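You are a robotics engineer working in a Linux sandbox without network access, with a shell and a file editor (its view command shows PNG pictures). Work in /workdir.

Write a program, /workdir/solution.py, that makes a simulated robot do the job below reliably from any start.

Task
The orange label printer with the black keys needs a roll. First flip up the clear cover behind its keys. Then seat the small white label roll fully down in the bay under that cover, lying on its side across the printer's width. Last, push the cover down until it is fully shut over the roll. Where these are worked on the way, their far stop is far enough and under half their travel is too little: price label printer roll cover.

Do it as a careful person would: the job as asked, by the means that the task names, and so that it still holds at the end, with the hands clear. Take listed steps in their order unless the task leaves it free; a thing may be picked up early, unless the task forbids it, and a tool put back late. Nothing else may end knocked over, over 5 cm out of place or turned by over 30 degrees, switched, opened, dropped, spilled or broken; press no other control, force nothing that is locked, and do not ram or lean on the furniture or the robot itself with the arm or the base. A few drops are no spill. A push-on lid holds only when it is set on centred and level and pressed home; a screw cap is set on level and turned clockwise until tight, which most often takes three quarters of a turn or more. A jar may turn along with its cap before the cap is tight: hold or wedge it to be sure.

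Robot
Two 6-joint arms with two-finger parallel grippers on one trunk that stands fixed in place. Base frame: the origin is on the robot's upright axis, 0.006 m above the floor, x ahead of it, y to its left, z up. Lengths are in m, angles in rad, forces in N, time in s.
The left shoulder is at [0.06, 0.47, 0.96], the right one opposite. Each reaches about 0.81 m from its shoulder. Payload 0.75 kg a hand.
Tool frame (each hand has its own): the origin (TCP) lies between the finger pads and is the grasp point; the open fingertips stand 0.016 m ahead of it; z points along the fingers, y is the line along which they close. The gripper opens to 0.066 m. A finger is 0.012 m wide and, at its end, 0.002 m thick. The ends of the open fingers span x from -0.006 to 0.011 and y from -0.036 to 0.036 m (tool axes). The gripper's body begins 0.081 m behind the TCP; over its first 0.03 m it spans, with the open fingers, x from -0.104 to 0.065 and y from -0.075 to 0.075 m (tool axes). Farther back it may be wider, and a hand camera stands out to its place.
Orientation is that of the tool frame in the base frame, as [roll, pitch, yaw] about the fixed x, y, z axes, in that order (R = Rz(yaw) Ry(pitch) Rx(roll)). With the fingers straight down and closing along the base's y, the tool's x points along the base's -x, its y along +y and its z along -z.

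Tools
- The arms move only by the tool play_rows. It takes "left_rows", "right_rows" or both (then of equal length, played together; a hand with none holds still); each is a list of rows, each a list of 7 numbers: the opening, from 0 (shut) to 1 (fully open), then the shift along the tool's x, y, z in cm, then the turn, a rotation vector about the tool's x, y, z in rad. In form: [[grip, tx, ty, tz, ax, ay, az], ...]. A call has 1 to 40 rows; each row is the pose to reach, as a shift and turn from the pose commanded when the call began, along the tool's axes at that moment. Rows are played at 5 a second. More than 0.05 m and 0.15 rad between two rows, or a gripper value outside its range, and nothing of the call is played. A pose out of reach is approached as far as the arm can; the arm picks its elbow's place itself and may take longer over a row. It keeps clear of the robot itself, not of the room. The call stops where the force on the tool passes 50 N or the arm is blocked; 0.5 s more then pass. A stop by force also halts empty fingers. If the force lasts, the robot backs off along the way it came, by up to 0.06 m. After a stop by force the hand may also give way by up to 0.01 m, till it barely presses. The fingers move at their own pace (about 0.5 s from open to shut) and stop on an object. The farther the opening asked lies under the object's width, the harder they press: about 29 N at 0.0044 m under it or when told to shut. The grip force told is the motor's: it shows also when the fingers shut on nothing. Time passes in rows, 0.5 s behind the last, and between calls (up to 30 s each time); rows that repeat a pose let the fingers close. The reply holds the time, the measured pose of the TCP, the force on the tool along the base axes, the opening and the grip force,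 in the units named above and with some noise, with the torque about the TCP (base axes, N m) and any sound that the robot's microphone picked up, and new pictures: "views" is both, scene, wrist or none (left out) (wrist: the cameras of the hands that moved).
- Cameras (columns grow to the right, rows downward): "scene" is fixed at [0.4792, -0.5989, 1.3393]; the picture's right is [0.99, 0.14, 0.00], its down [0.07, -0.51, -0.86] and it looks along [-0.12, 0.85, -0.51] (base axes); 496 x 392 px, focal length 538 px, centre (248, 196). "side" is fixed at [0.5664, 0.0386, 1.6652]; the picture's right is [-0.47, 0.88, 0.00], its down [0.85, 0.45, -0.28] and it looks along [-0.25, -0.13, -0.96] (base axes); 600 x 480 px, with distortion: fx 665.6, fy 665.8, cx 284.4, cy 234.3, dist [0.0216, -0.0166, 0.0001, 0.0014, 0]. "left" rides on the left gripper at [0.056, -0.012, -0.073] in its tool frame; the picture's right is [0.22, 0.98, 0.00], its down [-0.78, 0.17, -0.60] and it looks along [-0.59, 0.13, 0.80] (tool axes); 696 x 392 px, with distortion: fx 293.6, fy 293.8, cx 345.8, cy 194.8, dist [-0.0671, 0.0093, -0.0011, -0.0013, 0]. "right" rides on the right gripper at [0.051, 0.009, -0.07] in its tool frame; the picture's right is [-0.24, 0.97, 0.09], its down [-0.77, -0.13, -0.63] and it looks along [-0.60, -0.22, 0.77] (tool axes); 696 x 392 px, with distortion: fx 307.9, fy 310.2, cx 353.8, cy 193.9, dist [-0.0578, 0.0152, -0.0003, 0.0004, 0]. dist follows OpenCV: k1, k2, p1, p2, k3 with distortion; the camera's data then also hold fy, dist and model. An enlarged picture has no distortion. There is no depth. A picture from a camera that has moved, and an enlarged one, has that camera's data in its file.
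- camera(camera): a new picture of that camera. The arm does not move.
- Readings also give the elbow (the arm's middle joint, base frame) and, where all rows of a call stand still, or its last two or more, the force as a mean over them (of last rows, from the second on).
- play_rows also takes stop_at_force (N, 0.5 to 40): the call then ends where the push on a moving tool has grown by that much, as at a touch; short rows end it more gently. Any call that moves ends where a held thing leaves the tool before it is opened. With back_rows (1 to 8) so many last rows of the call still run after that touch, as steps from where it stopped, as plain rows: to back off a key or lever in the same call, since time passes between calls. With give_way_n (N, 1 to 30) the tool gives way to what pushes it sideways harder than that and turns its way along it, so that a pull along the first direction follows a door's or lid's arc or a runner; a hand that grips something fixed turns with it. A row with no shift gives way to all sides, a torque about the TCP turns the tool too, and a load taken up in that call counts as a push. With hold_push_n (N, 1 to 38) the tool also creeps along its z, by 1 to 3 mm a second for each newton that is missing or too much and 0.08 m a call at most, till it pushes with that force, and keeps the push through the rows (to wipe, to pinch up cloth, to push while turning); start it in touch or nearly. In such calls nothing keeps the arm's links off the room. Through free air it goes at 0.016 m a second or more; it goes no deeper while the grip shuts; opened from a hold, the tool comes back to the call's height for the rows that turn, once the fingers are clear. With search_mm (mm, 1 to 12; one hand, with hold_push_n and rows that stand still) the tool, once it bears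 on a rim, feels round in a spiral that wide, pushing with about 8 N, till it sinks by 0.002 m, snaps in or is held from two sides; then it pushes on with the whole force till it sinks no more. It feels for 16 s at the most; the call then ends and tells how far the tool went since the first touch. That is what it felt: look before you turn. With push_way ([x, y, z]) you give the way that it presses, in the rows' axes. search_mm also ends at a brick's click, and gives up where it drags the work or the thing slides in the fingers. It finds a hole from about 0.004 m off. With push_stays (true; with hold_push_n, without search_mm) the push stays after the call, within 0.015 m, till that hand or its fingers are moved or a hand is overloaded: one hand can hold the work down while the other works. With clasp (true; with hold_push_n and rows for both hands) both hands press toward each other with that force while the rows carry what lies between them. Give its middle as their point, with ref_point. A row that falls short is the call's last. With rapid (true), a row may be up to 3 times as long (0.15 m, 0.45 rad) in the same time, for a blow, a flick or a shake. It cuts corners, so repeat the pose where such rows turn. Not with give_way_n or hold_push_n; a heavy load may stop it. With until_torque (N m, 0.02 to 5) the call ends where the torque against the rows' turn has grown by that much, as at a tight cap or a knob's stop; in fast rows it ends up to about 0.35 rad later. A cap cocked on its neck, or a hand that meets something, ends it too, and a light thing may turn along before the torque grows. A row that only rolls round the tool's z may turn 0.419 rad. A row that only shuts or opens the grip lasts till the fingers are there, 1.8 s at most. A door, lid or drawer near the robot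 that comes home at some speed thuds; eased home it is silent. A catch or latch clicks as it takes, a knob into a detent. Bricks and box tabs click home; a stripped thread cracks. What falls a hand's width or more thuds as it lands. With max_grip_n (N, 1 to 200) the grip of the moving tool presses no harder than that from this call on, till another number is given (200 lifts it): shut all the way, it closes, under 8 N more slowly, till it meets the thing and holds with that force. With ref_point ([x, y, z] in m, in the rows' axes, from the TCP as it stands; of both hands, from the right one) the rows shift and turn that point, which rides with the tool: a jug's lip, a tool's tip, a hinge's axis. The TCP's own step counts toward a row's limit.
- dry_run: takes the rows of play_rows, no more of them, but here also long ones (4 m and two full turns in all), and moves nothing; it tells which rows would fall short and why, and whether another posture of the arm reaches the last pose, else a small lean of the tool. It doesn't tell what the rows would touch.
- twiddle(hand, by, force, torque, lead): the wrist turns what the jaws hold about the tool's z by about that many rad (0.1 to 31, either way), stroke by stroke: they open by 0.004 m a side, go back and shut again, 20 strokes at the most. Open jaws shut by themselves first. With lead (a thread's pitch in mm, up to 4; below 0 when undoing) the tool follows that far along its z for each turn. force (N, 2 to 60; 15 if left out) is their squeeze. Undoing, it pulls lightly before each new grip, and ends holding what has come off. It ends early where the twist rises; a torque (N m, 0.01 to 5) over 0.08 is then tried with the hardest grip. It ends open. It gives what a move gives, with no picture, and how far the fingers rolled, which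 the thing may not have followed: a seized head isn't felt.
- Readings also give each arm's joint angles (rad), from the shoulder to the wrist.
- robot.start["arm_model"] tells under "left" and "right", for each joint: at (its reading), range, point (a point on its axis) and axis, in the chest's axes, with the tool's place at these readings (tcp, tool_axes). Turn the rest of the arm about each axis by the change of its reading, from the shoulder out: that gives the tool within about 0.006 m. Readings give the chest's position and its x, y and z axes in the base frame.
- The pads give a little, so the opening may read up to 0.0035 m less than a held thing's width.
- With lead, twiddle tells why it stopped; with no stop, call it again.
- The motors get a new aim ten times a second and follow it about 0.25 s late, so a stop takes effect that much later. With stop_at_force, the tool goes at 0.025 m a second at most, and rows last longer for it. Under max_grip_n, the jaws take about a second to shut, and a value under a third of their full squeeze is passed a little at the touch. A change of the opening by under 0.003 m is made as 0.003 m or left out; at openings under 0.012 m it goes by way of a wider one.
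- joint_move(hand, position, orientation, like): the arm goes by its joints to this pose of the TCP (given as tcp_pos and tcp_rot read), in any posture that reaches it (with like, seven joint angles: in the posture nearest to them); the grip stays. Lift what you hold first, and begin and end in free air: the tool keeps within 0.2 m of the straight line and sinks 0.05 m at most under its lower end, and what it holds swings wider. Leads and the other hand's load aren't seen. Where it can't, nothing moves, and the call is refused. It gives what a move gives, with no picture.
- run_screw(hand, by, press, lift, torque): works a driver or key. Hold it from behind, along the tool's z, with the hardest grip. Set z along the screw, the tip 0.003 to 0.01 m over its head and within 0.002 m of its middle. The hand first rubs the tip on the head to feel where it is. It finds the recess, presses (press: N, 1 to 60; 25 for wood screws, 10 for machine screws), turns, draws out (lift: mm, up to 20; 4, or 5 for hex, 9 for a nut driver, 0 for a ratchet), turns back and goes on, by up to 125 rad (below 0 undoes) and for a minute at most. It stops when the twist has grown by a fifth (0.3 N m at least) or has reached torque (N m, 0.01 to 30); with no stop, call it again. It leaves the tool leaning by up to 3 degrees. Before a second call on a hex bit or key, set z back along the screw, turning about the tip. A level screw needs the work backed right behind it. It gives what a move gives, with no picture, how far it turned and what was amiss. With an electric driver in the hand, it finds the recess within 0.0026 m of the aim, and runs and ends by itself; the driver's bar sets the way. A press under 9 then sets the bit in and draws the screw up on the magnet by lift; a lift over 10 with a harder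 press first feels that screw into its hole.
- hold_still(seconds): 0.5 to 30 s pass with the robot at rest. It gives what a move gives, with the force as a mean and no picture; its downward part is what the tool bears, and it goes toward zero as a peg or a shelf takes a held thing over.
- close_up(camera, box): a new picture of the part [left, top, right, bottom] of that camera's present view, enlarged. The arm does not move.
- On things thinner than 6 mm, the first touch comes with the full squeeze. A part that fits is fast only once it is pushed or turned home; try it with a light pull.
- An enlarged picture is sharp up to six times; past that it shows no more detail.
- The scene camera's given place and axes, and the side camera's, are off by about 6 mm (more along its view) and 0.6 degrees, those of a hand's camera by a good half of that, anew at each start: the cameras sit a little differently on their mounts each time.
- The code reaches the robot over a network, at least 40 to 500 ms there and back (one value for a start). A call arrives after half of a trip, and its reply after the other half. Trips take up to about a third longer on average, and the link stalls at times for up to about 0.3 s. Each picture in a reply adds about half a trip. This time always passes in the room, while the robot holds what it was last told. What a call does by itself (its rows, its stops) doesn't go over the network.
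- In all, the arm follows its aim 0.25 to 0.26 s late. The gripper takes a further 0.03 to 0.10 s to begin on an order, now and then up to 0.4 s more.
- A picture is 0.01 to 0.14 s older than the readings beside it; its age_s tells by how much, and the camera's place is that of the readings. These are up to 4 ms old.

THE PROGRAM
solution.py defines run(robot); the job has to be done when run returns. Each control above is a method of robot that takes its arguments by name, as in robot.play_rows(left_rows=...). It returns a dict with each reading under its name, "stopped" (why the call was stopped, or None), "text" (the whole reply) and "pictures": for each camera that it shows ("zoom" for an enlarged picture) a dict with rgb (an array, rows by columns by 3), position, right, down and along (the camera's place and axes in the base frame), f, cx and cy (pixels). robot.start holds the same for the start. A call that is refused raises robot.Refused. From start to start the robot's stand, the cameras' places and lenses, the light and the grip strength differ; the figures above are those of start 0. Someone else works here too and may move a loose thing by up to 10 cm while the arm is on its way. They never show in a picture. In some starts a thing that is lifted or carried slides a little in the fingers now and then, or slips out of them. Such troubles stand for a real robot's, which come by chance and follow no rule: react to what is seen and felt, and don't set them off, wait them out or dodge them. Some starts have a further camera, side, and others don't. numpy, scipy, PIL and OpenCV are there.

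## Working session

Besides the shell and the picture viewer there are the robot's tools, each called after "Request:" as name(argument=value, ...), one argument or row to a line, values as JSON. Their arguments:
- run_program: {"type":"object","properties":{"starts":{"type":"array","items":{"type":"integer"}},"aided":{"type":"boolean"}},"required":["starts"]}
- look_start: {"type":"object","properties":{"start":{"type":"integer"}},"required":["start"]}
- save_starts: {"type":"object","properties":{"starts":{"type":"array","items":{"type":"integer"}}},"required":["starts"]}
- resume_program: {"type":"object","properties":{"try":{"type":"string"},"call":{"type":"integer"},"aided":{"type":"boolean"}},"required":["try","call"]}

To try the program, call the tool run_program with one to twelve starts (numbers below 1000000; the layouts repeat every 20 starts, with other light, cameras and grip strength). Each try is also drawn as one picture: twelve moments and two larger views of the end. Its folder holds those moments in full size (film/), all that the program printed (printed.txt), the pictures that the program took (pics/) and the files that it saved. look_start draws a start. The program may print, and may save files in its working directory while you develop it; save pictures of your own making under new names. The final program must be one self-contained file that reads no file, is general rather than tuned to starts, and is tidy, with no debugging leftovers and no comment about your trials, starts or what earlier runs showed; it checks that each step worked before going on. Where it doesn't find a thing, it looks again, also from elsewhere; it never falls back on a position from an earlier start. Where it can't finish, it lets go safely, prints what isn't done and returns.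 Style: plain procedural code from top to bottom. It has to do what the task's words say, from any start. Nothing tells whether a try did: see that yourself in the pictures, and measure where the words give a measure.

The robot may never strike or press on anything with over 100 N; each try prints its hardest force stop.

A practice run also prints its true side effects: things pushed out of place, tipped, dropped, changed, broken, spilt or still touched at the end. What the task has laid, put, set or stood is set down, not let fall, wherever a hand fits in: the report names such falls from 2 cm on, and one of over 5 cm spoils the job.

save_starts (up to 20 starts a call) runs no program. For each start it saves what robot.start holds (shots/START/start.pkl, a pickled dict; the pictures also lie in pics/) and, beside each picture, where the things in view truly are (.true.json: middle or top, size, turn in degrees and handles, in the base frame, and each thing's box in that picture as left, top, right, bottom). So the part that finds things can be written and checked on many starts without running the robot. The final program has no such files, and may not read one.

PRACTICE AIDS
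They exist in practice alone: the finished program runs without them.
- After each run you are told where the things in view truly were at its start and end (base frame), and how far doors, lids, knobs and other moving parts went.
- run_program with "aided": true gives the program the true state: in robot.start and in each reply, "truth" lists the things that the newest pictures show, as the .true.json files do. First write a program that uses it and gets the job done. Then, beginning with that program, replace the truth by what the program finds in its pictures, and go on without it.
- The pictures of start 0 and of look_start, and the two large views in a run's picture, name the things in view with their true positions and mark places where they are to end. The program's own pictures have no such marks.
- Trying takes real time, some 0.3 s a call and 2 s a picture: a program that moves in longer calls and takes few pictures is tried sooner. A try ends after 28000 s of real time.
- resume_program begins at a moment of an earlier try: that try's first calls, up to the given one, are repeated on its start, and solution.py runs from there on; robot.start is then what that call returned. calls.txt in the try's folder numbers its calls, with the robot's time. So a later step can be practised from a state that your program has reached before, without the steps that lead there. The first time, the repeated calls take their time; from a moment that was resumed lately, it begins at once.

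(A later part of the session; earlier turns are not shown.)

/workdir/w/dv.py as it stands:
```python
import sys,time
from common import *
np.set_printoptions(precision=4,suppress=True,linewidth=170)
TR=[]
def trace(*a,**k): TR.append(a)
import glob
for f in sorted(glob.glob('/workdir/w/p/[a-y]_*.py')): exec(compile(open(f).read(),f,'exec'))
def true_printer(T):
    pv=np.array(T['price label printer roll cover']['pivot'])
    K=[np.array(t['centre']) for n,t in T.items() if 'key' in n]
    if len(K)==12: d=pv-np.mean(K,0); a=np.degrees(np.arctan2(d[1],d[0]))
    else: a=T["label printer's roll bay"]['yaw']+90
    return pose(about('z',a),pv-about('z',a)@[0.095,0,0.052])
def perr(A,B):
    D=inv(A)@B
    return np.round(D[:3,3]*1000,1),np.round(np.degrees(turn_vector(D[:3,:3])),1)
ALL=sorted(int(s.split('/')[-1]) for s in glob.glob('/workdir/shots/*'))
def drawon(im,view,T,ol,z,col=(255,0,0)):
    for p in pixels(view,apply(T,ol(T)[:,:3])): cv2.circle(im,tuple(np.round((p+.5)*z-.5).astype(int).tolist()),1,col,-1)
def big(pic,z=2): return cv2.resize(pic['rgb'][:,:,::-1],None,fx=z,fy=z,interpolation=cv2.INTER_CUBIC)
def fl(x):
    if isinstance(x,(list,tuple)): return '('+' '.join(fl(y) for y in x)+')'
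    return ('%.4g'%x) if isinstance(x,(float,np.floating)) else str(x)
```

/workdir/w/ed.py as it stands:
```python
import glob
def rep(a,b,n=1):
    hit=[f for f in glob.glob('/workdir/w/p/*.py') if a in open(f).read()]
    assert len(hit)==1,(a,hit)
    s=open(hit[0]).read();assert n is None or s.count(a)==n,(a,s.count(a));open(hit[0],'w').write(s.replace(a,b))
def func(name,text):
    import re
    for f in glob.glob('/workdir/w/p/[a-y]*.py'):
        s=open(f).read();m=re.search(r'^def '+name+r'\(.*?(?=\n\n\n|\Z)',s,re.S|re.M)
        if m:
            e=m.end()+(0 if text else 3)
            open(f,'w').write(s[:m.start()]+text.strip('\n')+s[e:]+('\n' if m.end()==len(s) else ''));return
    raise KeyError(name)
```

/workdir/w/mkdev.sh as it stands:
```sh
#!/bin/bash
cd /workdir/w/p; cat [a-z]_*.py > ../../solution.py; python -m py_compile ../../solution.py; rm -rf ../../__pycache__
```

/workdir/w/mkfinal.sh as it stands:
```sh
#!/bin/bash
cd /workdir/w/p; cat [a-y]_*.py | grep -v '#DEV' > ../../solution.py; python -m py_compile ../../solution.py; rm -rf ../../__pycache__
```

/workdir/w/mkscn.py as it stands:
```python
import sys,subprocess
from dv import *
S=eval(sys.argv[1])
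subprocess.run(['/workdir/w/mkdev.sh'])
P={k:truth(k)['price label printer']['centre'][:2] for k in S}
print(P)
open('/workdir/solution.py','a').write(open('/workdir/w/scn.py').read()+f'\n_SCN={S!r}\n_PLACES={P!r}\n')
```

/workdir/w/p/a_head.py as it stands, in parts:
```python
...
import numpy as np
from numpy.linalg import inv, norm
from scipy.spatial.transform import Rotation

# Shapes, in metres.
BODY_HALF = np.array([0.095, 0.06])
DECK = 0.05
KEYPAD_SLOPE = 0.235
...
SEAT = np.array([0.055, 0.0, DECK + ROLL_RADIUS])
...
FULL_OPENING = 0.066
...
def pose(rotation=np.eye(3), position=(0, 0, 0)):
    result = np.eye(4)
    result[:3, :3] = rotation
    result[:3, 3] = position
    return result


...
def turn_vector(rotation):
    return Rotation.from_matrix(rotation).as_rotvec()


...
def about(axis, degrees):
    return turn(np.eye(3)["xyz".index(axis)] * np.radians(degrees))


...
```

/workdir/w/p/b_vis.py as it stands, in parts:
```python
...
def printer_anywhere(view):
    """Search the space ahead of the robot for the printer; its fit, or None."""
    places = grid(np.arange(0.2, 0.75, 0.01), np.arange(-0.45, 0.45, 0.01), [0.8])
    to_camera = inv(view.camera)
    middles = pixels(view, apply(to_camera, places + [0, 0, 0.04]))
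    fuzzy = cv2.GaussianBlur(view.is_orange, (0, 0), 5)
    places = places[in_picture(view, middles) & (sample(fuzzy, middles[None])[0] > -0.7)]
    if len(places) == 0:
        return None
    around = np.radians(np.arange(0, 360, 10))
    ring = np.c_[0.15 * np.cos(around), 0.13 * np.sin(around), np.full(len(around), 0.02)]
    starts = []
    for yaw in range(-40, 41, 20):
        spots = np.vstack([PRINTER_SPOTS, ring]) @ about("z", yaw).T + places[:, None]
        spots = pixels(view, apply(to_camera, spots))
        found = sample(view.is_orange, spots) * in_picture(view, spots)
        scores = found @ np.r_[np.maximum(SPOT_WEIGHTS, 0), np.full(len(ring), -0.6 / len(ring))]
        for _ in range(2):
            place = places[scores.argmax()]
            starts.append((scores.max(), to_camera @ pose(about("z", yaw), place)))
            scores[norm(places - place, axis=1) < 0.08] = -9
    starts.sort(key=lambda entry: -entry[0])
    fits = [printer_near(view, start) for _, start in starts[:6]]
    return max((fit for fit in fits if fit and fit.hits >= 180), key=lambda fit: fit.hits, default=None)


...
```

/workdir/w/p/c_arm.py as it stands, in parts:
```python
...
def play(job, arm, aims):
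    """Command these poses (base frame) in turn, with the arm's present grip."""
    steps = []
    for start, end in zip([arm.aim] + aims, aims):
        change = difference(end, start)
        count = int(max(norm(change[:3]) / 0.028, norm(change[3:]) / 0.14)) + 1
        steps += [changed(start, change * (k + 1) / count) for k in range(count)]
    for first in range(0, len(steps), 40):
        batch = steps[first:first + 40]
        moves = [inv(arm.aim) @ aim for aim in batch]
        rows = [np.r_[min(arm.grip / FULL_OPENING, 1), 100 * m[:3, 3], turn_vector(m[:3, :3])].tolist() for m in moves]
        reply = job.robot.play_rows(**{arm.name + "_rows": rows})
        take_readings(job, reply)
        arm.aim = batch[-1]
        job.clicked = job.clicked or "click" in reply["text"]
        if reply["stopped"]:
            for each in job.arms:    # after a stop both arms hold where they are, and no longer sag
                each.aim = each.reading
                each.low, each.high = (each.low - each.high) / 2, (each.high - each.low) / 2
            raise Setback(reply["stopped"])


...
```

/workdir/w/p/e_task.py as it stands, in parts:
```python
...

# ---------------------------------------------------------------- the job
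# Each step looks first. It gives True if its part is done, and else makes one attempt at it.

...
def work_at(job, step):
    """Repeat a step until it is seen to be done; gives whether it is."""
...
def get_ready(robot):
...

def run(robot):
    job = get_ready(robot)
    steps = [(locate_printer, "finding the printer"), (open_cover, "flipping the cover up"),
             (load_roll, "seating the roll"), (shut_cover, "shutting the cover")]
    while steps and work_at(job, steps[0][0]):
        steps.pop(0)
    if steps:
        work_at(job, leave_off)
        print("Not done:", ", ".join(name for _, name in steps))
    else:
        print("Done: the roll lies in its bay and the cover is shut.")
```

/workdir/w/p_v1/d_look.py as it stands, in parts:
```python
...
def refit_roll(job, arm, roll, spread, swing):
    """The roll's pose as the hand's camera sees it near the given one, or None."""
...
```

```bash
cd /workdir/w && python - <<'E'
from ed import *
func('run','''
def run(robot):
    job = get_ready(robot)
    for _ in range(2):
        steps = [(locate_printer, "finding the printer"), (open_cover, "flipping the cover up"),
                 (load_roll, "seating the roll"), (shut_cover, "shutting the cover")]
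        while steps and work_at(job, steps[0][0]):
            steps.pop(0)
        if steps:
            work_at(job, leave_off)
            print("Not done:", ", ".join(name for _, name in steps))
            return
        if roll_shows_in_bay(job):
            print("Done: the roll lies in its bay and the cover is shut.")
            return
    print("Not done: the cover is shut, but the roll does not show under it.")
''')
rep('''# ---------------------------------------------------------------- the job
''','''def roll_shows_in_bay(job):
    seated = pose(about("z", 90), SEAT)
    return any(refit_roll(job, arm, seated, [0.009, 0.003, 0], 0) is not None for arm in (job.right, job.left))


# ---------------------------------------------------------------- the job
''')
rep('''        rows = [np.r_[min(arm.grip / FULL_OPENING, 1), 100 * m[:3, 3], turn_vector(m[:3, :3])].tolist() for m in moves]
''','''        rows = [np.r_[grip, 100 * step[:3, 3], turn_vector(step[:3, :3])].tolist() for step in moves]
''')
rep('''    for first in range(0, len(steps), 40):
''','''    grip = min(arm.grip / FULL_OPENING, 1)
    for first in range(0, len(steps), 40):
''')
rep("np.arange(-0.45, 0.45, 0.01), [0.8])","np.arange(-0.45, 0.45, 0.01), [TABLE_HEIGHT])")
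rep('''# Shapes, in metres.
''','''# Shapes, in metres.
TABLE_HEIGHT = 0.8                                       # roughly; the search for the printer begins there
''')
rep('''from numpy.linalg import inv, norm
''','''from numpy.linalg import inv, norm
''')
E
python mkscn.py "{9:('printer','seat_roll',-0.05,0.06,-10),13:('slip',3,0.9),1:('slip',1,0.9)}"
```

```text
{9: [0.425, -0.099], 13: [0.381, -0.075], 1: [0.424, -0.042]}
```

Request:
run_program(
  starts=[669,13,1],
  aided=true,
)

```text
start 669: the program ran to its end; ended at 169 s after 95 calls; force stops 0; side effects: none; picture: runs/020_start669/film.png
truly, at the start (base frame, m): price label printer roll cover middle [0.476, -0.102, 0.881], turned to -0.0 degrees (shut 0.0, open 90.0); label roll middle [0.469, 0.04, 0.821], turned -94.0 degrees; label printer's roll bay top [0.48, -0.102, 0.858], turned -94.0 degrees; price label printer clear key middle [0.344, -0.059, 0.835], slid to -0.0 (shut 0.0, open 0.002); price label printer seven key middle [0.364, -0.061, 0.84], slid to -0.0 (shut 0.0, open 0.002); price label printer four key middle [0.384, -0.062, 0.844], slid to -0.0 (shut 0.0, open 0.002); price label printer one key middle [0.404, -0.063, 0.849], slid to -0.0 (shut 0.0, open 0.002); price label printer zero key middle [0.342, -0.093, 0.835], slid to -0.0 (shut 0.0, open 0.002); price label printer eight key middle [0.362, -0.094, 0.84], slid to -0.0 (shut 0.0, open 0.002); price label printer five key middle [0.382, -0.096, 0.844], slid to -0.0 (shut 0.0, open 0.002); price label printer two key middle [0.402, -0.097, 0.849], slid to -0.0 (shut 0.0, open 0.002); price label printer six key middle [0.38, -0.13, 0.844], slid to -0.0 (shut 0.0, open 0.002); price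 label printer nine key middle [0.36, -0.128, 0.84], slid to -0.0 (shut 0.0, open 0.002); price label printer three key middle [0.4, -0.131, 0.849], slid to -0.0 (shut 0.0, open 0.002); price label printer print key middle [0.34, -0.127, 0.835], slid to -0.0 (shut 0.0, open 0.002); price label printer middle [0.425, -0.099, 0.835], turned -94.0 degrees
truly, at the end (base frame, m): price label printer roll cover middle [0.476, -0.102, 0.881], turned to -0.0 degrees (shut 0.0, open 90.0); label roll middle [0.48, -0.102, 0.871], turned -4.0 degrees; label printer's roll bay top [0.48, -0.102, 0.858], turned -94.0 degrees; price label printer six key middle [0.38, -0.13, 0.844], slid to -0.0 (shut 0.0, open 0.002); price label printer four key middle [0.384, -0.062, 0.844], slid to -0.0 (shut 0.0, open 0.002); price label printer three key middle [0.4, -0.131, 0.849], slid to -0.0 (shut 0.0, open 0.002); price label printer nine key middle [0.36, -0.129, 0.84], slid to -0.0 (shut 0.0, open 0.002); price label printer one key middle [0.404, -0.063, 0.849], slid to -0.0 (shut 0.0, open 0.002); price label printer seven key middle [0.364, -0.061, 0.84], slid to -0.0 (shut 0.0, open 0.002); price label printer print key middle [0.34, -0.127, 0.835], slid to -0.0 (shut 0.0, open 0.002); price label printer clear key middle [0.344, -0.059, 0.835], slid to -0.0 (shut 0.0, open 0.002); price label printer five key middle [0.382, -0.096, 0.844], slid to -0.0 (shut 0.0, open 0.002); price label printer two key middle [0.402, -0.097, 0.849], slid to -0.0 (shut 0.0, open 0.002); price label printer eight key middle [0.362, -0.095, 0.84], slid to -0.0 (shut 0.0, open 0.002); price label printer zero key middle [0.342, -0.093, 0.835], slid to -0.0 (shut 0.0, open 0.002); price label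 printer middle [0.425, -0.099, 0.835], turned -94.0 degrees
truly, parts that move: price label printer roll cover turns from 0 (shut) to 90 (open) degrees: -0 at the start, -0 to 90 on the way, -0 at the end; price label printer clear key slides from 0 (shut) to 2 (open) mm: -0 at the start, -0 to -0 on the way, -0 at the end; price label printer seven key slides from 0 (shut) to 2 (open) mm: -0 at the start, -0 to -0 on the way, -0 at the end; price label printer four key slides from 0 (shut) to 2 (open) mm: -0 at the start, -0 to -0 on the way, -0 at the end; price label printer one key slides from 0 (shut) to 2 (open) mm: -0 at the start, -0 to -0 on the way, -0 at the end; price label printer zero key slides from 0 (shut) to 2 (open) mm: -0 at the start, -0 to -0 on the way, -0 at the end; price label printer eight key slides from 0 (shut) to 2 (open) mm: -0 at the start, -0 to -0 on the way, -0 at the end; price label printer five key slides from 0 (shut) to 2 (open) mm: -0 at the start, -0 to -0 on the way, -0 at the end
scenario ('printer', 'seat_roll', -0.05, 0.06, -10)
Setback: the hand's camera does not show the printer
Done: the roll lies in its bay and the cover is shut.

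start 13: the program ran to its end; ended at 199 s after 113 calls; force stops 0; side effects: none; picture: runs/020_start13/film.png
truly, at the start (base frame, m): price label printer roll cover middle [0.431, -0.072, 0.87], turned to -0.0 degrees (shut 0.0, open 90.0); label roll middle [0.408, 0.068, 0.81], turned -87.0 degrees; label printer's roll bay top [0.436, -0.072, 0.846], turned -87.0 degrees; price label printer three key middle [0.359, -0.11, 0.838], slid to -0.0 (shut 0.0, open 0.002); price label printer six key middle [0.339, -0.111, 0.833], slid to -0.0 (shut 0.0, open 0.002); price label printer nine key middle [0.32, -0.112, 0.829], slid to -0.0 (shut 0.0, open 0.002); price label printer four key middle [0.336, -0.043, 0.833], slid to -0.0 (shut 0.0, open 0.002); price label printer seven key middle [0.316, -0.044, 0.829], slid to -0.0 (shut 0.0, open 0.002); price label printer one key middle [0.356, -0.042, 0.838], slid to -0.0 (shut 0.0, open 0.002); price label printer print key middle [0.3, -0.113, 0.824], slid to -0.0 (shut 0.0, open 0.002); price label printer clear key middle [0.296, -0.045, 0.824], slid to -0.0 (shut 0.0, open 0.002); price label printer two key middle [0.358, -0.076, 0.838], slid to -0.0 (shut 0.0, open 0.002); price label printer five key middle [0.338, -0.077, 0.833], slid to -0.0 (shut 0.0, open 0.002); price label printer eight key middle [0.318, -0.078, 0.829], slid to -0.0 (shut 0.0, open 0.002); price label printer zero key middle [0.298, -0.079, 0.824], slid to -0.0 (shut 0.0, open 0.002); price label printer middle [0.381, -0.075, 0.824], turned -87.0 degrees
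truly, at the end (base frame, m): price label printer roll cover middle [0.432, -0.073, 0.87], turned to -0.0 degrees (shut 0.0, open 90.0); label roll middle [0.436, -0.073, 0.86], turned -178.0 degrees; label printer's roll bay top [0.436, -0.072, 0.846], turned -87.0 degrees; price label printer six key middle [0.34, -0.112, 0.833], slid to -0.0 (shut 0.0, open 0.002); price label printer three key middle [0.36, -0.111, 0.838], slid to -0.0 (shut 0.0, open 0.002); price label printer nine key middle [0.32, -0.113, 0.829], slid to -0.0 (shut 0.0, open 0.002); price label printer four key middle [0.336, -0.044, 0.833], slid to -0.0 (shut 0.0, open 0.002); price label printer one key middle [0.356, -0.043, 0.838], slid to -0.0 (shut 0.0, open 0.002); price label printer seven key middle [0.317, -0.045, 0.829], slid to -0.0 (shut 0.0, open 0.002); price label printer print key middle [0.3, -0.114, 0.824], slid to -0.0 (shut 0.0, open 0.002); price label printer clear key middle [0.297, -0.046, 0.824], slid to -0.0 (shut 0.0, open 0.002); price label printer five key middle [0.338, -0.078, 0.833], slid to -0.0 (shut 0.0, open 0.002); price label printer two key middle [0.358, -0.077, 0.838], slid to -0.0 (shut 0.0, open 0.002); price label printer eight key middle [0.318, -0.079, 0.829], slid to -0.0 (shut 0.0, open 0.002); price label printer zero key middle [0.298, -0.08, 0.824], slid to -0.0 (shut 0.0, open 0.002); price label printer middle [0.381, -0.075, 0.824], turned -87.0 degrees
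truly, parts that move: price label printer roll cover turns from 0 (shut) to 90 (open) degrees: -0 at the start, -0 to 90 on the way, -0 at the end; price label printer three key slides from 0 (shut) to 2 (open) mm: -0 at the start, -0 to -0 on the way, -0 at the end; price label printer six key slides from 0 (shut) to 2 (open) mm: -0 at the start, -0 to -0 on the way, -0 at the end; price label printer nine key slides from 0 (shut) to 2 (open) mm: -0 at the start, -0 to -0 on the way, -0 at the end; price label printer four key slides from 0 (shut) to 2 (open) mm: -0 at the start, -0 to -0 on the way, -0 at the end; price label printer seven key slides from 0 (shut) to 2 (open) mm: -0 at the start, -0 to -0 on the way, -0 at the end; price label printer one key slides from 0 (shut) to 2 (open) mm: -0 at the start, -0 to -0 on the way, -0 at the end; price label printer print key slides from 0 (shut) to 2 (open) mm: -0 at the start, -0 to -0 on the way, -0 at the end
scenario ('slip', 3, 0.9)
Setback: SCENARIO slip
Done: the roll lies in its bay and the cover is shut.

start 1: the program ran to its end; ended at 208 s after 102 calls; force stops 0; side effects: none; picture: runs/020_start1/film.png
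truly, at the start (base frame, m): price label printer roll cover middle [0.474, -0.037, 0.878], turned to -0.0 degrees (shut 0.0, open 90.0); label roll middle [0.444, 0.102, 0.818], turned -84.0 degrees; label printer's roll bay top [0.479, -0.036, 0.854], turned -84.0 degrees; price label printer print key middle [0.345, -0.084, 0.832], slid to -0.0 (shut 0.0, open 0.002); price label printer nine key middle [0.365, -0.082, 0.837], slid to -0.0 (shut 0.0, open 0.002); price label printer zero key middle [0.341, -0.05, 0.832], slid to -0.0 (shut 0.0, open 0.002); price label printer six key middle [0.385, -0.08, 0.841], slid to -0.0 (shut 0.0, open 0.002); price label printer eight key middle [0.361, -0.048, 0.837], slid to -0.0 (shut 0.0, open 0.002); price label printer five key middle [0.381, -0.046, 0.841], slid to -0.0 (shut 0.0, open 0.002); price label printer three key middle [0.405, -0.078, 0.846], slid to -0.0 (shut 0.0, open 0.002); price label printer clear key middle [0.338, -0.017, 0.832], slid to -0.0 (shut 0.0, open 0.002); price label printer two key middle [0.401, -0.044, 0.846], slid to -0.0 (shut 0.0, open 0.002); price label printer seven key middle [0.358, -0.015, 0.837], slid to -0.0 (shut 0.0, open 0.002); price label printer four key middle [0.378, -0.012, 0.841], slid to -0.0 (shut 0.0, open 0.002); price label printer one key middle [0.398, -0.01, 0.846], slid to -0.0 (shut 0.0, open 0.002); price label printer middle [0.424, -0.042, 0.832], turned -84.0 degrees
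truly, at the end (base frame, m): price label printer roll cover middle [0.473, -0.036, 0.878], turned to -0.0 degrees (shut 0.0, open 90.0); label roll middle [0.479, -0.035, 0.868], turned 7.0 degrees; label printer's roll bay top [0.478, -0.036, 0.854], turned -84.0 degrees; price label printer six key middle [0.384, -0.08, 0.841], slid to -0.0 (shut 0.0, open 0.002); price label printer three key middle [0.404, -0.078, 0.846], slid to -0.0 (shut 0.0, open 0.002); price label printer nine key middle [0.364, -0.082, 0.837], slid to -0.0 (shut 0.0, open 0.002); price label printer four key middle [0.377, -0.013, 0.841], slid to -0.0 (shut 0.0, open 0.002); price label printer one key middle [0.396, -0.01, 0.846], slid to -0.0 (shut 0.0, open 0.002); price label printer print key middle [0.344, -0.085, 0.832], slid to -0.0 (shut 0.0, open 0.002); price label printer seven key middle [0.357, -0.015, 0.837], slid to -0.0 (shut 0.0, open 0.002); price label printer clear key middle [0.337, -0.017, 0.832], slid to -0.0 (shut 0.0, open 0.002); price label printer five key middle [0.38, -0.046, 0.841], slid to -0.0 (shut 0.0, open 0.002); price label printer two key middle [0.4, -0.044, 0.846], slid to -0.0 (shut 0.0, open 0.002); price label printer eight key middle [0.36, -0.049, 0.837], slid to -0.0 (shut 0.0, open 0.002); price label printer zero key middle [0.341, -0.051, 0.832], slid to -0.0 (shut 0.0, open 0.002); price label printer middle [0.423, -0.042, 0.832], turned -84.0 degrees
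truly, parts that move: price label printer roll cover turns from 0 (shut) to 90 (open) degrees: -0 at the start, -0 to 90 on the way, -0 at the end; price label printer print key slides from 0 (shut) to 2 (open) mm: -0 at the start, -0 to -0 on the way, -0 at the end; price label printer nine key slides from 0 (shut) to 2 (open) mm: -0 at the start, -0 to -0 on the way, -0 at the end; price label printer zero key slides from 0 (shut) to 2 (open) mm: -0 at the start, -0 to -0 on the way, -0 at the end; price label printer six key slides from 0 (shut) to 2 (open) mm: -0 at the start, -0 to -0 on the way, -0 at the end; price label printer eight key slides from 0 (shut) to 2 (open) mm: -0 at the start, -0 to -0 on the way, -0 at the end; price label printer five key slides from 0 (shut) to 2 (open) mm: -0 at the start, -0 to -0 on the way, -0 at the end; price label printer three key slides from 0 (shut) to 2 (open) mm: -0 at the start, -0 to -0 on the way, -0 at the end
scenario ('slip', 1, 0.9)
Setback: SCENARIO slip
Done: the roll lies in its bay and the cover is shut.
```

```bash
cd /workdir/w && ./mkfinal.sh && cp -r p p_v2 && grep -n -i -E "trace|DEV|pickle|open\(|truth" ../solution.py; python - <<'E'
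import ast,re
s=open('/workdir/solution.py').read();t=ast.parse(s)
names=[n.name for n in t.body if isinstance(n,ast.FunctionDef)]+re.findall(r'\b[A-Z][A-Z_]{3,}\b',s)
print('unused',{n for n in names if len(re.findall(r'\b'+n+r'\b',s))<2}, 'max line',max(map(len,s.split('\n'))), repr(s[-90:]))
E
sed -n '/carrying the roll/,$p' ../solution.py
```

```text
unused {'INTER_LINEAR', 'BORDER_REPLICATE'} max line 116 '    return\n    print("Not done: the cover is shut, but the roll does not show under it.")\n'
# ---------------------------------------------------------------- carrying the roll

def grasp_pose(roll, yaw, pitch, lean):
    """The tool's pose on a lying roll, as deep as the lower fingertip has room for."""
    room = 0.012 if roll[2, 3] < ROLL_WIDTH else 0.009
    (sin_pitch, sin_lean), (cos_pitch, cos_lean) = (f(np.radians([pitch, lean])) for f in (np.sin, np.cos))
    depth = np.clip((room - 0.023 * abs(sin_lean)) / cos_lean, 0.004, 0.0095)
    along = 0.0177 - (depth - 0.0054 * sin_pitch) / cos_pitch
    return hand_at(hand_rotation(heading(roll) + yaw, pitch, lean), roll[:3, 3], [0.001, 0, along])


def seat_pose(arm, held, lean):
    """The tool's pose with the held roll in the bay and the fingertips just over the bay's ribs."""
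    pitch = np.degrees(np.arctan(-held[2, 0] / held[0, 0]))
    tool = hand_at(hand_rotation(-90 * arm.side, pitch, lean * arm.side), SEAT + [0.001, 0, 0], held[:3, 3])
    lowest = apply(tool, np.vstack(fingers(ROLL_WIDTH + RELEASE_SLACK)))[:, 2].min()
    return shifted(tool, z=max(0.002, DECK + 0.0045 - lowest))


def best_lean(job, arm, held):
    """The cost and the lean toward the robot with which this arm best lays the roll in the bay."""
    return min((awkwardness(job, arm, seat_pose(arm, held, lean), ROLL_WIDTH + RELEASE_SLACK) + lean / 15, lean)
               for lean in (15, 20, 25, 30))


def plan_grasp(job, roll):
    """The best grasp, by the roll's sides or else its ends: arm, width, yaw, pitch and lean."""
    plans = []
    for arm in job.arms:
        crossing = 10 if arm.side * roll[1, 3] < -0.06 else 0
        for width, yaws, leans in ((ROLL_WIDTH, [0, 180], range(-24, 25, 8)), (ROLL_LENGTH, [-90, 90], [0])):
            for yaw, pitch, lean in grid(yaws, [42, 32, 20], leans):
                tool = grasp_pose(roll, yaw, pitch, lean)
                cost = awkwardness(job, arm, shifted(tool, z=0.003), width + GRASP_SLACK) + (lean / 12) ** 2
                if cost < np.inf:
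                    cost += best_lean(job, arm, inv(tool) @ roll)[0] if width == ROLL_WIDTH else 15
                    plans.append((cost + crossing, arm, width, yaw, pitch, lean))
    cost, *plan = min(plans, key=lambda plan: plan[0], default=[np.inf])
    if cost > 35:
        raise Setback("the roll lies where no hand can take it")
    return plan


def pick_roll(job, roll):
    """Take the roll and lift it, following it by camera on the way in; gives the arm."""
    arm, width, yaw, pitch, lean = plan_grasp(job, roll)
    if arm.side * roll[1, 3] < -0.02:
        other = job.left if arm is job.right else job.right
        move(job, other, shifted(lookout(other), x=-0.04, y=0.2 * other.side, z=0.04))
    high = backed_off(grasp_pose(roll, yaw, min(pitch, 30), lean), 0.075)
    move(job, arm, shifted(high, z=0.17 - high[2, 3]))
    for part, back, spread, swing in ((0.7, 0.075, 0.024, 15), (0.85, 0.035, 0.012, 5)):
        move(job, arm, backed_off(grasp_pose(roll, yaw, part * pitch, lean), back))
        arm.grip = width + GRASP_SLACK
        roll = refit_roll(job, arm, roll, [spread, spread, spread / 2], swing)
        if roll is None:
            raise Setback("the roll is no longer where it was")
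    tool = grasp_pose(roll, yaw, pitch, lean)
    move(job, arm, backed_off(tool, 0.022), pace=0.007)
    settle(job, arm, tool)
    set_grip(job, arm, 0)
    if abs(arm.opening - width) > 0.004:
        raise Setback("the fingers missed the roll")
    arm.picked_at, arm.held_width = tool_pose(job, arm), width
    arm.held = inv(arm.picked_at) @ roll
    arm.held[1, 3] = 0
    arm.held[:3, :3] = tool[:3, :3].T @ roll[:3, :3] @ about("x", lean * np.cos(np.radians(yaw)))
    move(job, arm, shifted(arm.picked_at, z=0.06), pace=0.01)
    check_hold(job, arm)
    return arm


def holds_roll(arm):
    return arm.held is not None and abs(arm.opening - arm.held_width) < 0.006


def check_hold(job, arm):
    """Make sure that the roll is still in the fingers, and see where it sits in them."""
    if not holds_roll(arm):
        raise Setback("the roll has left the fingers")
    tool = tool_pose(job, arm)
    roll = refit_roll(job, arm, tool @ arm.held, [0.012, 0, 0.009], 0)
    if roll is not None:
        arm.held = inv(tool) @ roll


def set_down(job, arm, tool):
    """Bring the held roll to rest, let go, and lift the fingers off it."""
    settle(job, arm, tool)
    arm.held = None
    set_grip(job, arm, arm.held_width + RELEASE_SLACK)
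    arm.grip += RELEASE_SLACK
    clear = shifted(backed_off(tool_pose(job, arm), 0.006), z=0.016)
    move(job, arm, clear, pace=0.004)
    move(job, arm, backed_off(clear, 0.05))


def seat_roll(job, arm):
    """Carry the held roll in from the side and lay it in the bay."""
    _, lean = best_lean(job, arm, arm.held)
    seat = seat_pose(arm, arm.held, lean)
    approach(job, arm, shifted(seat, x=-0.032, y=0.08 * arm.side, z=0.035), 0.02)
    approach(job, arm, shifted(seat, x=-0.018, y=0.018 * arm.side, z=0.024), 0.006)
    check_hold(job, arm)
    seat = seat_pose(arm, arm.held, lean)
    move(job, arm, shifted(seat, x=-0.004, y=0.006 * arm.side, z=0.011), pace=0.007)
    set_down(job, arm, seat)


def is_seated(roll):
    off = np.abs(roll[:3, 3] - SEAT)
    return (off < [0.0045, 0.0065, 0.003]).all() and abs(roll[1, 0]) > np.cos(np.radians(8))


def roll_shows_in_bay(job):
    seated = pose(about("z", 90), SEAT)
    return any(refit_roll(job, arm, seated, [0.009, 0.003, 0], 0) is not None for arm in (job.right, job.left))


# ---------------------------------------------------------------- the job
# Each step looks first. It gives True if its part is done, and else makes one attempt at it.

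def locate_printer(job, attempt):
    for arm in job.arms:
        aside = pose(hand_rotation(-30 * arm.side, 10), [0.27, (0.22 + 0.02 * attempt) * arm.side, 1.08])
        angles = Rotation.from_matrix(aside[:3, :3]).as_euler("xyz")
        reply = job.robot.joint_move(hand=arm.name, position=aside[:3, 3].tolist(), orientation=angles.tolist())
        take_readings(job, reply)
        arm.aim = aside
    find_printer(job)
    survey(job, job.left)
    return True


def open_cover(job, attempt):
    angle = cover_angle(job)
    if angle >= np.clip(96 - 4 * attempt, 80, 88):
        return True
    if angle < 18:
        unlatch_cover(job, max(angle, 0))
    else:
        swing_cover_up(job, angle, min(2 * attempt, 8) if angle > 70 else 0)
    return False


def load_roll(job, attempt):
    arm = next((arm for arm in job.arms if holds_roll(arm)), None)
    if arm is None:
        roll = find_roll(job)
        if is_seated(roll):
            return True
        if attempt and cover_angle(job) < 80 and not open_cover(job, attempt):
            return False
        arm = pick_roll(job, roll)
    else:
        survey(job, arm)
    if arm.held_width == ROLL_WIDTH:
        seat_roll(job, arm)
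    else:    # held by its ends, it is first laid where its sides are free
        x, y, z = apply(arm.picked_at, arm.held[:3, 3])
        aside = shifted(arm.picked_at, y=0.13 * np.sign(y) - y, z=-ground(np.array([x, y])))
        move(job, arm, shifted(aside, z=z + 0.02))
        set_down(job, arm, shifted(aside, z=0.002))
    return False


def shut_cover(job, attempt):
    angle = cover_angle(job)
    if angle >= 1:
        push_cover_down(job, angle, min(0.003 * attempt, 0.009), min(25 + 5 * attempt, 40))
    return angle < 1


def withdraw(job):
    """Let go of anything but a well held roll, and take both hands back to their resting poses."""
    for arm in job.arms:
        if not holds_roll(arm):
            arm.held = None
            if arm.grip == 0 and arm.opening > 0.002:
                set_grip(job, arm, min(arm.opening + 0.01, FULL_OPENING))
    for arm in sorted(job.arms, key=lambda arm: arm.side * tool_pose(job, arm)[1, 3]):
        tool = tool_pose(job, arm)
        if tool[2, 3] < 0.16:
            clear = backed_off(tool, 0.06)
            move(job, arm, clear, shifted(clear, z=max(0.17 - clear[2, 3], 0)))
        if job.located:
            move(job, arm, lookout(arm))


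def leave_off(job, attempt):
    for arm in job.arms:
        if holds_roll(arm):
            move(job, arm, shifted(arm.picked_at, z=0.1))
            set_down(job, arm, shifted(arm.picked_at, z=0.002 * (1 + attempt)))
    withdraw(job)
    return True


def work_at(job, step):
    """Repeat a step until it is seen to be done; gives whether it is."""
    for attempt in range(8):
        try:
            if job.entangled:
                withdraw(job)
            job.entangled = False
            if step(job, attempt):
                return True
        except (Setback, job.robot.Refused) as setback:
            print("Setback:", setback)
            job.entangled = True
    return False


def get_ready(robot):
    start = robot.start
    arms = [SimpleNamespace(name=name, side=side, model=start["arm_model"][name],
                            chest=np.array(start["chest position"]), offsets=np.zeros(6),
                            low=np.array([-4, -40, -14, -6, -6, -4]) / 1000,
                            high=np.array([4, -4, 5, 3, 3, 4]) / 1000, grip=FULL_OPENING, held=None)
            for name, side in (("left", 1), ("right", -1))]
    job = SimpleNamespace(robot=robot, arms=arms, left=arms[0], right=arms[1], printer=pose(),
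                          located=False, entangled=False, clicked=False,
                          doubt=np.diag([0.0] * 4 + [0.02, 0.02, 0.03, 0.05, 0.05, 0.05] * 2) ** 2)
    take_readings(job, start)
    for arm in arms:
        arm.aim = arm.reading
        arm.mount = camera_on_hand(start["pictures"][arm.name], arm.reading, arm.opening)
    return job


def run(robot):
    job = get_ready(robot)
    for _ in range(2):
        steps = [(locate_printer, "finding the printer"), (open_cover, "flipping the cover up"),
                 (load_roll, "seating the roll"), (shut_cover, "shutting the cover")]
        while steps and work_at(job, steps[0][0]):
            steps.pop(0)
        if steps:
            work_at(job, leave_off)
            print("Not done:", ", ".join(name for _, name in steps))
            return
        if roll_shows_in_bay(job):
            print("Done: the roll lies in its bay and the cover is shut.")
            return
    print("Not done: the cover is shut, but the roll does not show under it.")
```

Request:
run_program(
  starts=[31400,52721,8162,77303,19984,460005,93526,2847,650128,14569,388890,70031],
)

```text
start 31400: the program ran to its end; ended at 172 s after 76 calls; force stops 0; side effects: none; picture: runs/021_start31400/film.png
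truly, at the start (base frame, m): price label printer roll cover middle [0.515, -0.057, 0.868], turned to -0.0 degrees (shut 0.0, open 90.0); label roll middle [0.492, 0.083, 0.807], turned -87.0 degrees; label printer's roll bay top [0.519, -0.057, 0.844], turned -87.0 degrees; price label printer print key middle [0.383, -0.098, 0.821], slid to -0.0 (shut 0.0, open 0.002); price label printer nine key middle [0.403, -0.097, 0.826], slid to -0.0 (shut 0.0, open 0.002); price label printer six key middle [0.423, -0.096, 0.831], slid to -0.0 (shut 0.0, open 0.002); price label printer zero key middle [0.381, -0.064, 0.821], slid to -0.0 (shut 0.0, open 0.002); price label printer eight key middle [0.401, -0.063, 0.826], slid to -0.0 (shut 0.0, open 0.002); price label printer three key middle [0.443, -0.095, 0.836], slid to -0.0 (shut 0.0, open 0.002); price label printer five key middle [0.421, -0.062, 0.831], slid to -0.0 (shut 0.0, open 0.002); price label printer two key middle [0.441, -0.061, 0.836], slid to -0.0 (shut 0.0, open 0.002); price label printer clear key middle [0.38, -0.03, 0.821], slid to -0.0 (shut 0.0, open 0.002); price label printer seven key middle [0.4, -0.029, 0.826], slid to -0.0 (shut 0.0, open 0.002); price label printer four key middle [0.42, -0.028, 0.831], slid to -0.0 (shut 0.0, open 0.002); price label printer one key middle [0.44, -0.027, 0.836], slid to -0.0 (shut 0.0, open 0.002); price label printer middle [0.464, -0.06, 0.821], turned -87.0 degrees
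truly, at the end (base frame, m): price label printer roll cover middle [0.52, -0.061, 0.868], turned to -0.0 degrees (shut 0.0, open 90.0); label roll middle [0.524, -0.061, 0.858], turned 3.0 degrees; label printer's roll bay top [0.524, -0.061, 0.844], turned -87.0 degrees; price label printer four key middle [0.425, -0.032, 0.831], slid to -0.0 (shut 0.0, open 0.002); price label printer one key middle [0.445, -0.031, 0.836], slid to -0.0 (shut 0.0, open 0.002); price label printer six key middle [0.428, -0.099, 0.831], slid to -0.0 (shut 0.0, open 0.002); price label printer three key middle [0.448, -0.099, 0.836], slid to -0.0 (shut 0.0, open 0.002); price label printer seven key middle [0.405, -0.032, 0.826], slid to -0.0 (shut 0.0, open 0.002); price label printer nine key middle [0.408, -0.1, 0.826], slid to -0.0 (shut 0.0, open 0.002); price label printer clear key middle [0.385, -0.033, 0.821], slid to -0.0 (shut 0.0, open 0.002); price label printer print key middle [0.388, -0.101, 0.821], slid to -0.0 (shut 0.0, open 0.002); price label printer five key middle [0.426, -0.066, 0.831], slid to -0.0 (shut 0.0, open 0.002); price label printer two key middle [0.446, -0.065, 0.836], slid to -0.0 (shut 0.0, open 0.002); price label printer eight key middle [0.406, -0.066, 0.826], slid to -0.0 (shut 0.0, open 0.002); price label printer zero key middle [0.386, -0.067, 0.821], slid to -0.0 (shut 0.0, open 0.002); price label printer middle [0.469, -0.064, 0.821], turned -87.0 degrees
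truly, parts that move: price label printer roll cover turns from 0 (shut) to 90 (open) degrees: -0 at the start, -0 to 90 on the way, -0 at the end; price label printer print key slides from 0 (shut) to 2 (open) mm: -0 at the start, -0 to -0 on the way, -0 at the end; price label printer nine key slides from 0 (shut) to 2 (open) mm: -0 at the start, -0 to -0 on the way, -0 at the end; price label printer six key slides from 0 (shut) to 2 (open) mm: -0 at the start, -0 to -0 on the way, -0 at the end; price label printer zero key slides from 0 (shut) to 2 (open) mm: -0 at the start, -0 to -0 on the way, -0 at the end; price label printer eight key slides from 0 (shut) to 2 (open) mm: -0 at the start, -0 to -0 on the way, -0 at the end; price label printer three key slides from 0 (shut) to 2 (open) mm: -0 at the start, -0 to -0 on the way, -0 at the end; price label printer five key slides from 0 (shut) to 2 (open) mm: -0 at the start, -0 to -0 on the way, -0 at the end
Done: the roll lies in its bay and the cover is shut.

start 52721: the program ran to its end; ended at 141 s after 74 calls; force stops 0; side effects: none; picture: runs/021_start52721/film.png
truly, at the start (base frame, m): price label printer roll cover middle [0.474, -0.037, 0.878], turned to -0.0 degrees (shut 0.0, open 90.0); label roll middle [0.444, 0.102, 0.818], turned -84.0 degrees; label printer's roll bay top [0.479, -0.036, 0.854], turned -84.0 degrees; price label printer one key middle [0.398, -0.01, 0.846], slid to -0.0 (shut 0.0, open 0.002); price label printer four key middle [0.378, -0.012, 0.841], slid to -0.0 (shut 0.0, open 0.002); price label printer seven key middle [0.358, -0.014, 0.837], slid to -0.0 (shut 0.0, open 0.002); price label printer clear key middle [0.338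, -0.016, 0.832], slid to -0.0 (shut 0.0, open 0.002); price label printer print key middle [0.345, -0.084, 0.832], slid to -0.0 (shut 0.0, open 0.002); price label printer nine key middle [0.365, -0.082, 0.837], slid to -0.0 (shut 0.0, open 0.002); price label printer zero key middle [0.341, -0.05, 0.832], slid to -0.0 (shut 0.0, open 0.002); price label printer six key middle [0.385, -0.08, 0.841], slid to -0.0 (shut 0.0, open 0.002); price label printer eight key middle [0.361, -0.048, 0.837], slid to -0.0 (shut 0.0, open 0.002); price label printer two key middle [0.401, -0.044, 0.846], slid to -0.0 (shut 0.0, open 0.002); price label printer five key middle [0.381, -0.046, 0.841], slid to -0.0 (shut 0.0, open 0.002); price label printer three key middle [0.405, -0.078, 0.846], slid to -0.0 (shut 0.0, open 0.002); price label printer middle [0.424, -0.042, 0.832], turned -84.0 degrees
truly, at the end (base frame, m): price label printer roll cover middle [0.474, -0.037, 0.878], turned to -0.0 degrees (shut 0.0, open 90.0); label roll middle [0.479, -0.034, 0.868], turned -174.0 degrees; label printer's roll bay top [0.479, -0.036, 0.854], turned -83.0 degrees; price label printer six key middle [0.385, -0.081, 0.841], slid to -0.0 (shut 0.0, open 0.002); price label printer three key middle [0.405, -0.079, 0.846], slid to -0.0 (shut 0.0, open 0.002); price label printer nine key middle [0.365, -0.084, 0.837], slid to -0.0 (shut 0.0, open 0.002); price label printer four key middle [0.377, -0.014, 0.841], slid to -0.0 (shut 0.0, open 0.002); price label printer one key middle [0.397, -0.011, 0.846], slid to -0.0 (shut 0.0, open 0.002); price label printer seven key middle [0.358, -0.016, 0.837], slid to -0.0 (shut 0.0, open 0.002); price label printer print key middle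 [0.346, -0.086, 0.832], slid to -0.0 (shut 0.0, open 0.002); price label printer clear key middle [0.338, -0.018, 0.832], slid to -0.0 (shut 0.0, open 0.002); price label printer five key middle [0.381, -0.047, 0.841], slid to -0.0 (shut 0.0, open 0.002); price label printer two key middle [0.401, -0.045, 0.846], slid to -0.0 (shut 0.0, open 0.002); price label printer eight key middle [0.361, -0.05, 0.837], slid to -0.0 (shut 0.0, open 0.002); price label printer zero key middle [0.342, -0.052, 0.832], slid to -0.0 (shut 0.0, open 0.002); price label printer middle [0.424, -0.042, 0.832], turned -83.0 degrees
truly, parts that move: price label printer roll cover turns from 0 (shut) to 90 (open) degrees: -0 at the start, -0 to 90 on the way, -0 at the end; price label printer one key slides from 0 (shut) to 2 (open) mm: -0 at the start, -0 to -0 on the way, -0 at the end; price label printer four key slides from 0 (shut) to 2 (open) mm: -0 at the start, -0 to -0 on the way, -0 at the end; price label printer seven key slides from 0 (shut) to 2 (open) mm: -0 at the start, -0 to -0 on the way, -0 at the end; price label printer clear key slides from 0 (shut) to 2 (open) mm: -0 at the start, -0 to -0 on the way, -0 at the end; price label printer print key slides from 0 (shut) to 2 (open) mm: -0 at the start, -0 to -0 on the way, -0 at the end; price label printer nine key slides from 0 (shut) to 2 (open) mm: -0 at the start, -0 to -0 on the way, -0 at the end; price label printer zero key slides from 0 (shut) to 2 (open) mm: -0 at the start, -0 to -0 on the way, -0 at the end
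Done: the roll lies in its bay and the cover is shut.

start 8162: the program ran to its end; ended at 204 s after 84 calls; force stops 0; side effects: none; picture: runs/021_start8162/film.png
truly, at the start (base frame, m): price label printer roll cover middle [0.488, -0.014, 0.878], turned to -0.0 degrees (shut 0.0, open 90.0); label roll middle [0.472, 0.127, 0.818], turned -90.0 degrees; label printer's roll bay top [0.492, -0.014, 0.855], turned -90.0 degrees; price label printer nine key middle [0.374, -0.048, 0.837], slid to -0.0 (shut 0.0, open 0.002); price label printer print key middle [0.354, -0.048, 0.832], slid to -0.0 (shut 0.0, open 0.002); price label printer six key middle [0.394, -0.048, 0.841], slid to -0.0 (shut 0.0, open 0.002); price label printer three key middle [0.414, -0.048, 0.846], slid to -0.0 (shut 0.0, open 0.002); price label printer eight key middle [0.374, -0.014, 0.837], slid to -0.0 (shut 0.0, open 0.002); price label printer zero key middle [0.354, -0.014, 0.832], slid to -0.0 (shut 0.0, open 0.002); price label printer five key middle [0.394, -0.014, 0.841], slid to -0.0 (shut 0.0, open 0.002); price label printer two key middle [0.414, -0.014, 0.846], slid to -0.0 (shut 0.0, open 0.002); price label printer seven key middle [0.374, 0.02, 0.837], slid to -0.0 (shut 0.0, open 0.002); price label printer clear key middle [0.354, 0.02, 0.832], slid to -0.0 (shut 0.0, open 0.002); price label printer four key middle [0.394, 0.02, 0.841], slid to -0.0 (shut 0.0, open 0.002); price label printer one key middle [0.414, 0.02, 0.846], slid to -0.0 (shut 0.0, open 0.002); price label printer middle [0.437, -0.014, 0.832], turned -90.0 degrees
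truly, at the end (base frame, m): price label printer roll cover middle [0.503, -0.017, 0.878], turned to -0.0 degrees (shut 0.0, open 90.0); label roll middle [0.506, -0.015, 0.868], turned 1.0 degrees; label printer's roll bay top [0.507, -0.017, 0.855], turned -89.0 degrees; price label printer six key middle [0.41, -0.053, 0.841], slid to -0.0 (shut 0.0, open 0.002); price label printer three key middle [0.43, -0.053, 0.846], slid to -0.0 (shut 0.0, open 0.002); price label printer one key middle [0.428, 0.015, 0.846], slid to -0.0 (shut 0.0, open 0.002); price label printer four key middle [0.408, 0.015, 0.841], slid to -0.0 (shut 0.0, open 0.002); price label printer nine key middle [0.39, -0.054, 0.837], slid to -0.0 (shut 0.0, open 0.002); price label printer seven key middle [0.388, 0.014, 0.837], slid to -0.0 (shut 0.0, open 0.002); price label printer print key middle [0.37, -0.054, 0.832], slid to -0.0 (shut 0.0, open 0.002); price label printer clear key middle [0.368, 0.014, 0.832], slid to -0.0 (shut 0.0, open 0.002); price label printer five key middle [0.409, -0.019, 0.841], slid to -0.0 (shut 0.0, open 0.002); price label printer two key middle [0.429, -0.019, 0.846], slid to -0.0 (shut 0.0, open 0.002); price label printer eight key middle [0.389, -0.02, 0.837], slid to -0.0 (shut 0.0, open 0.002); price label printer zero key middle [0.369, -0.02, 0.832], slid to -0.0 (shut 0.0, open 0.002); price label printer middle [0.452, -0.018, 0.832], turned -89.0 degrees
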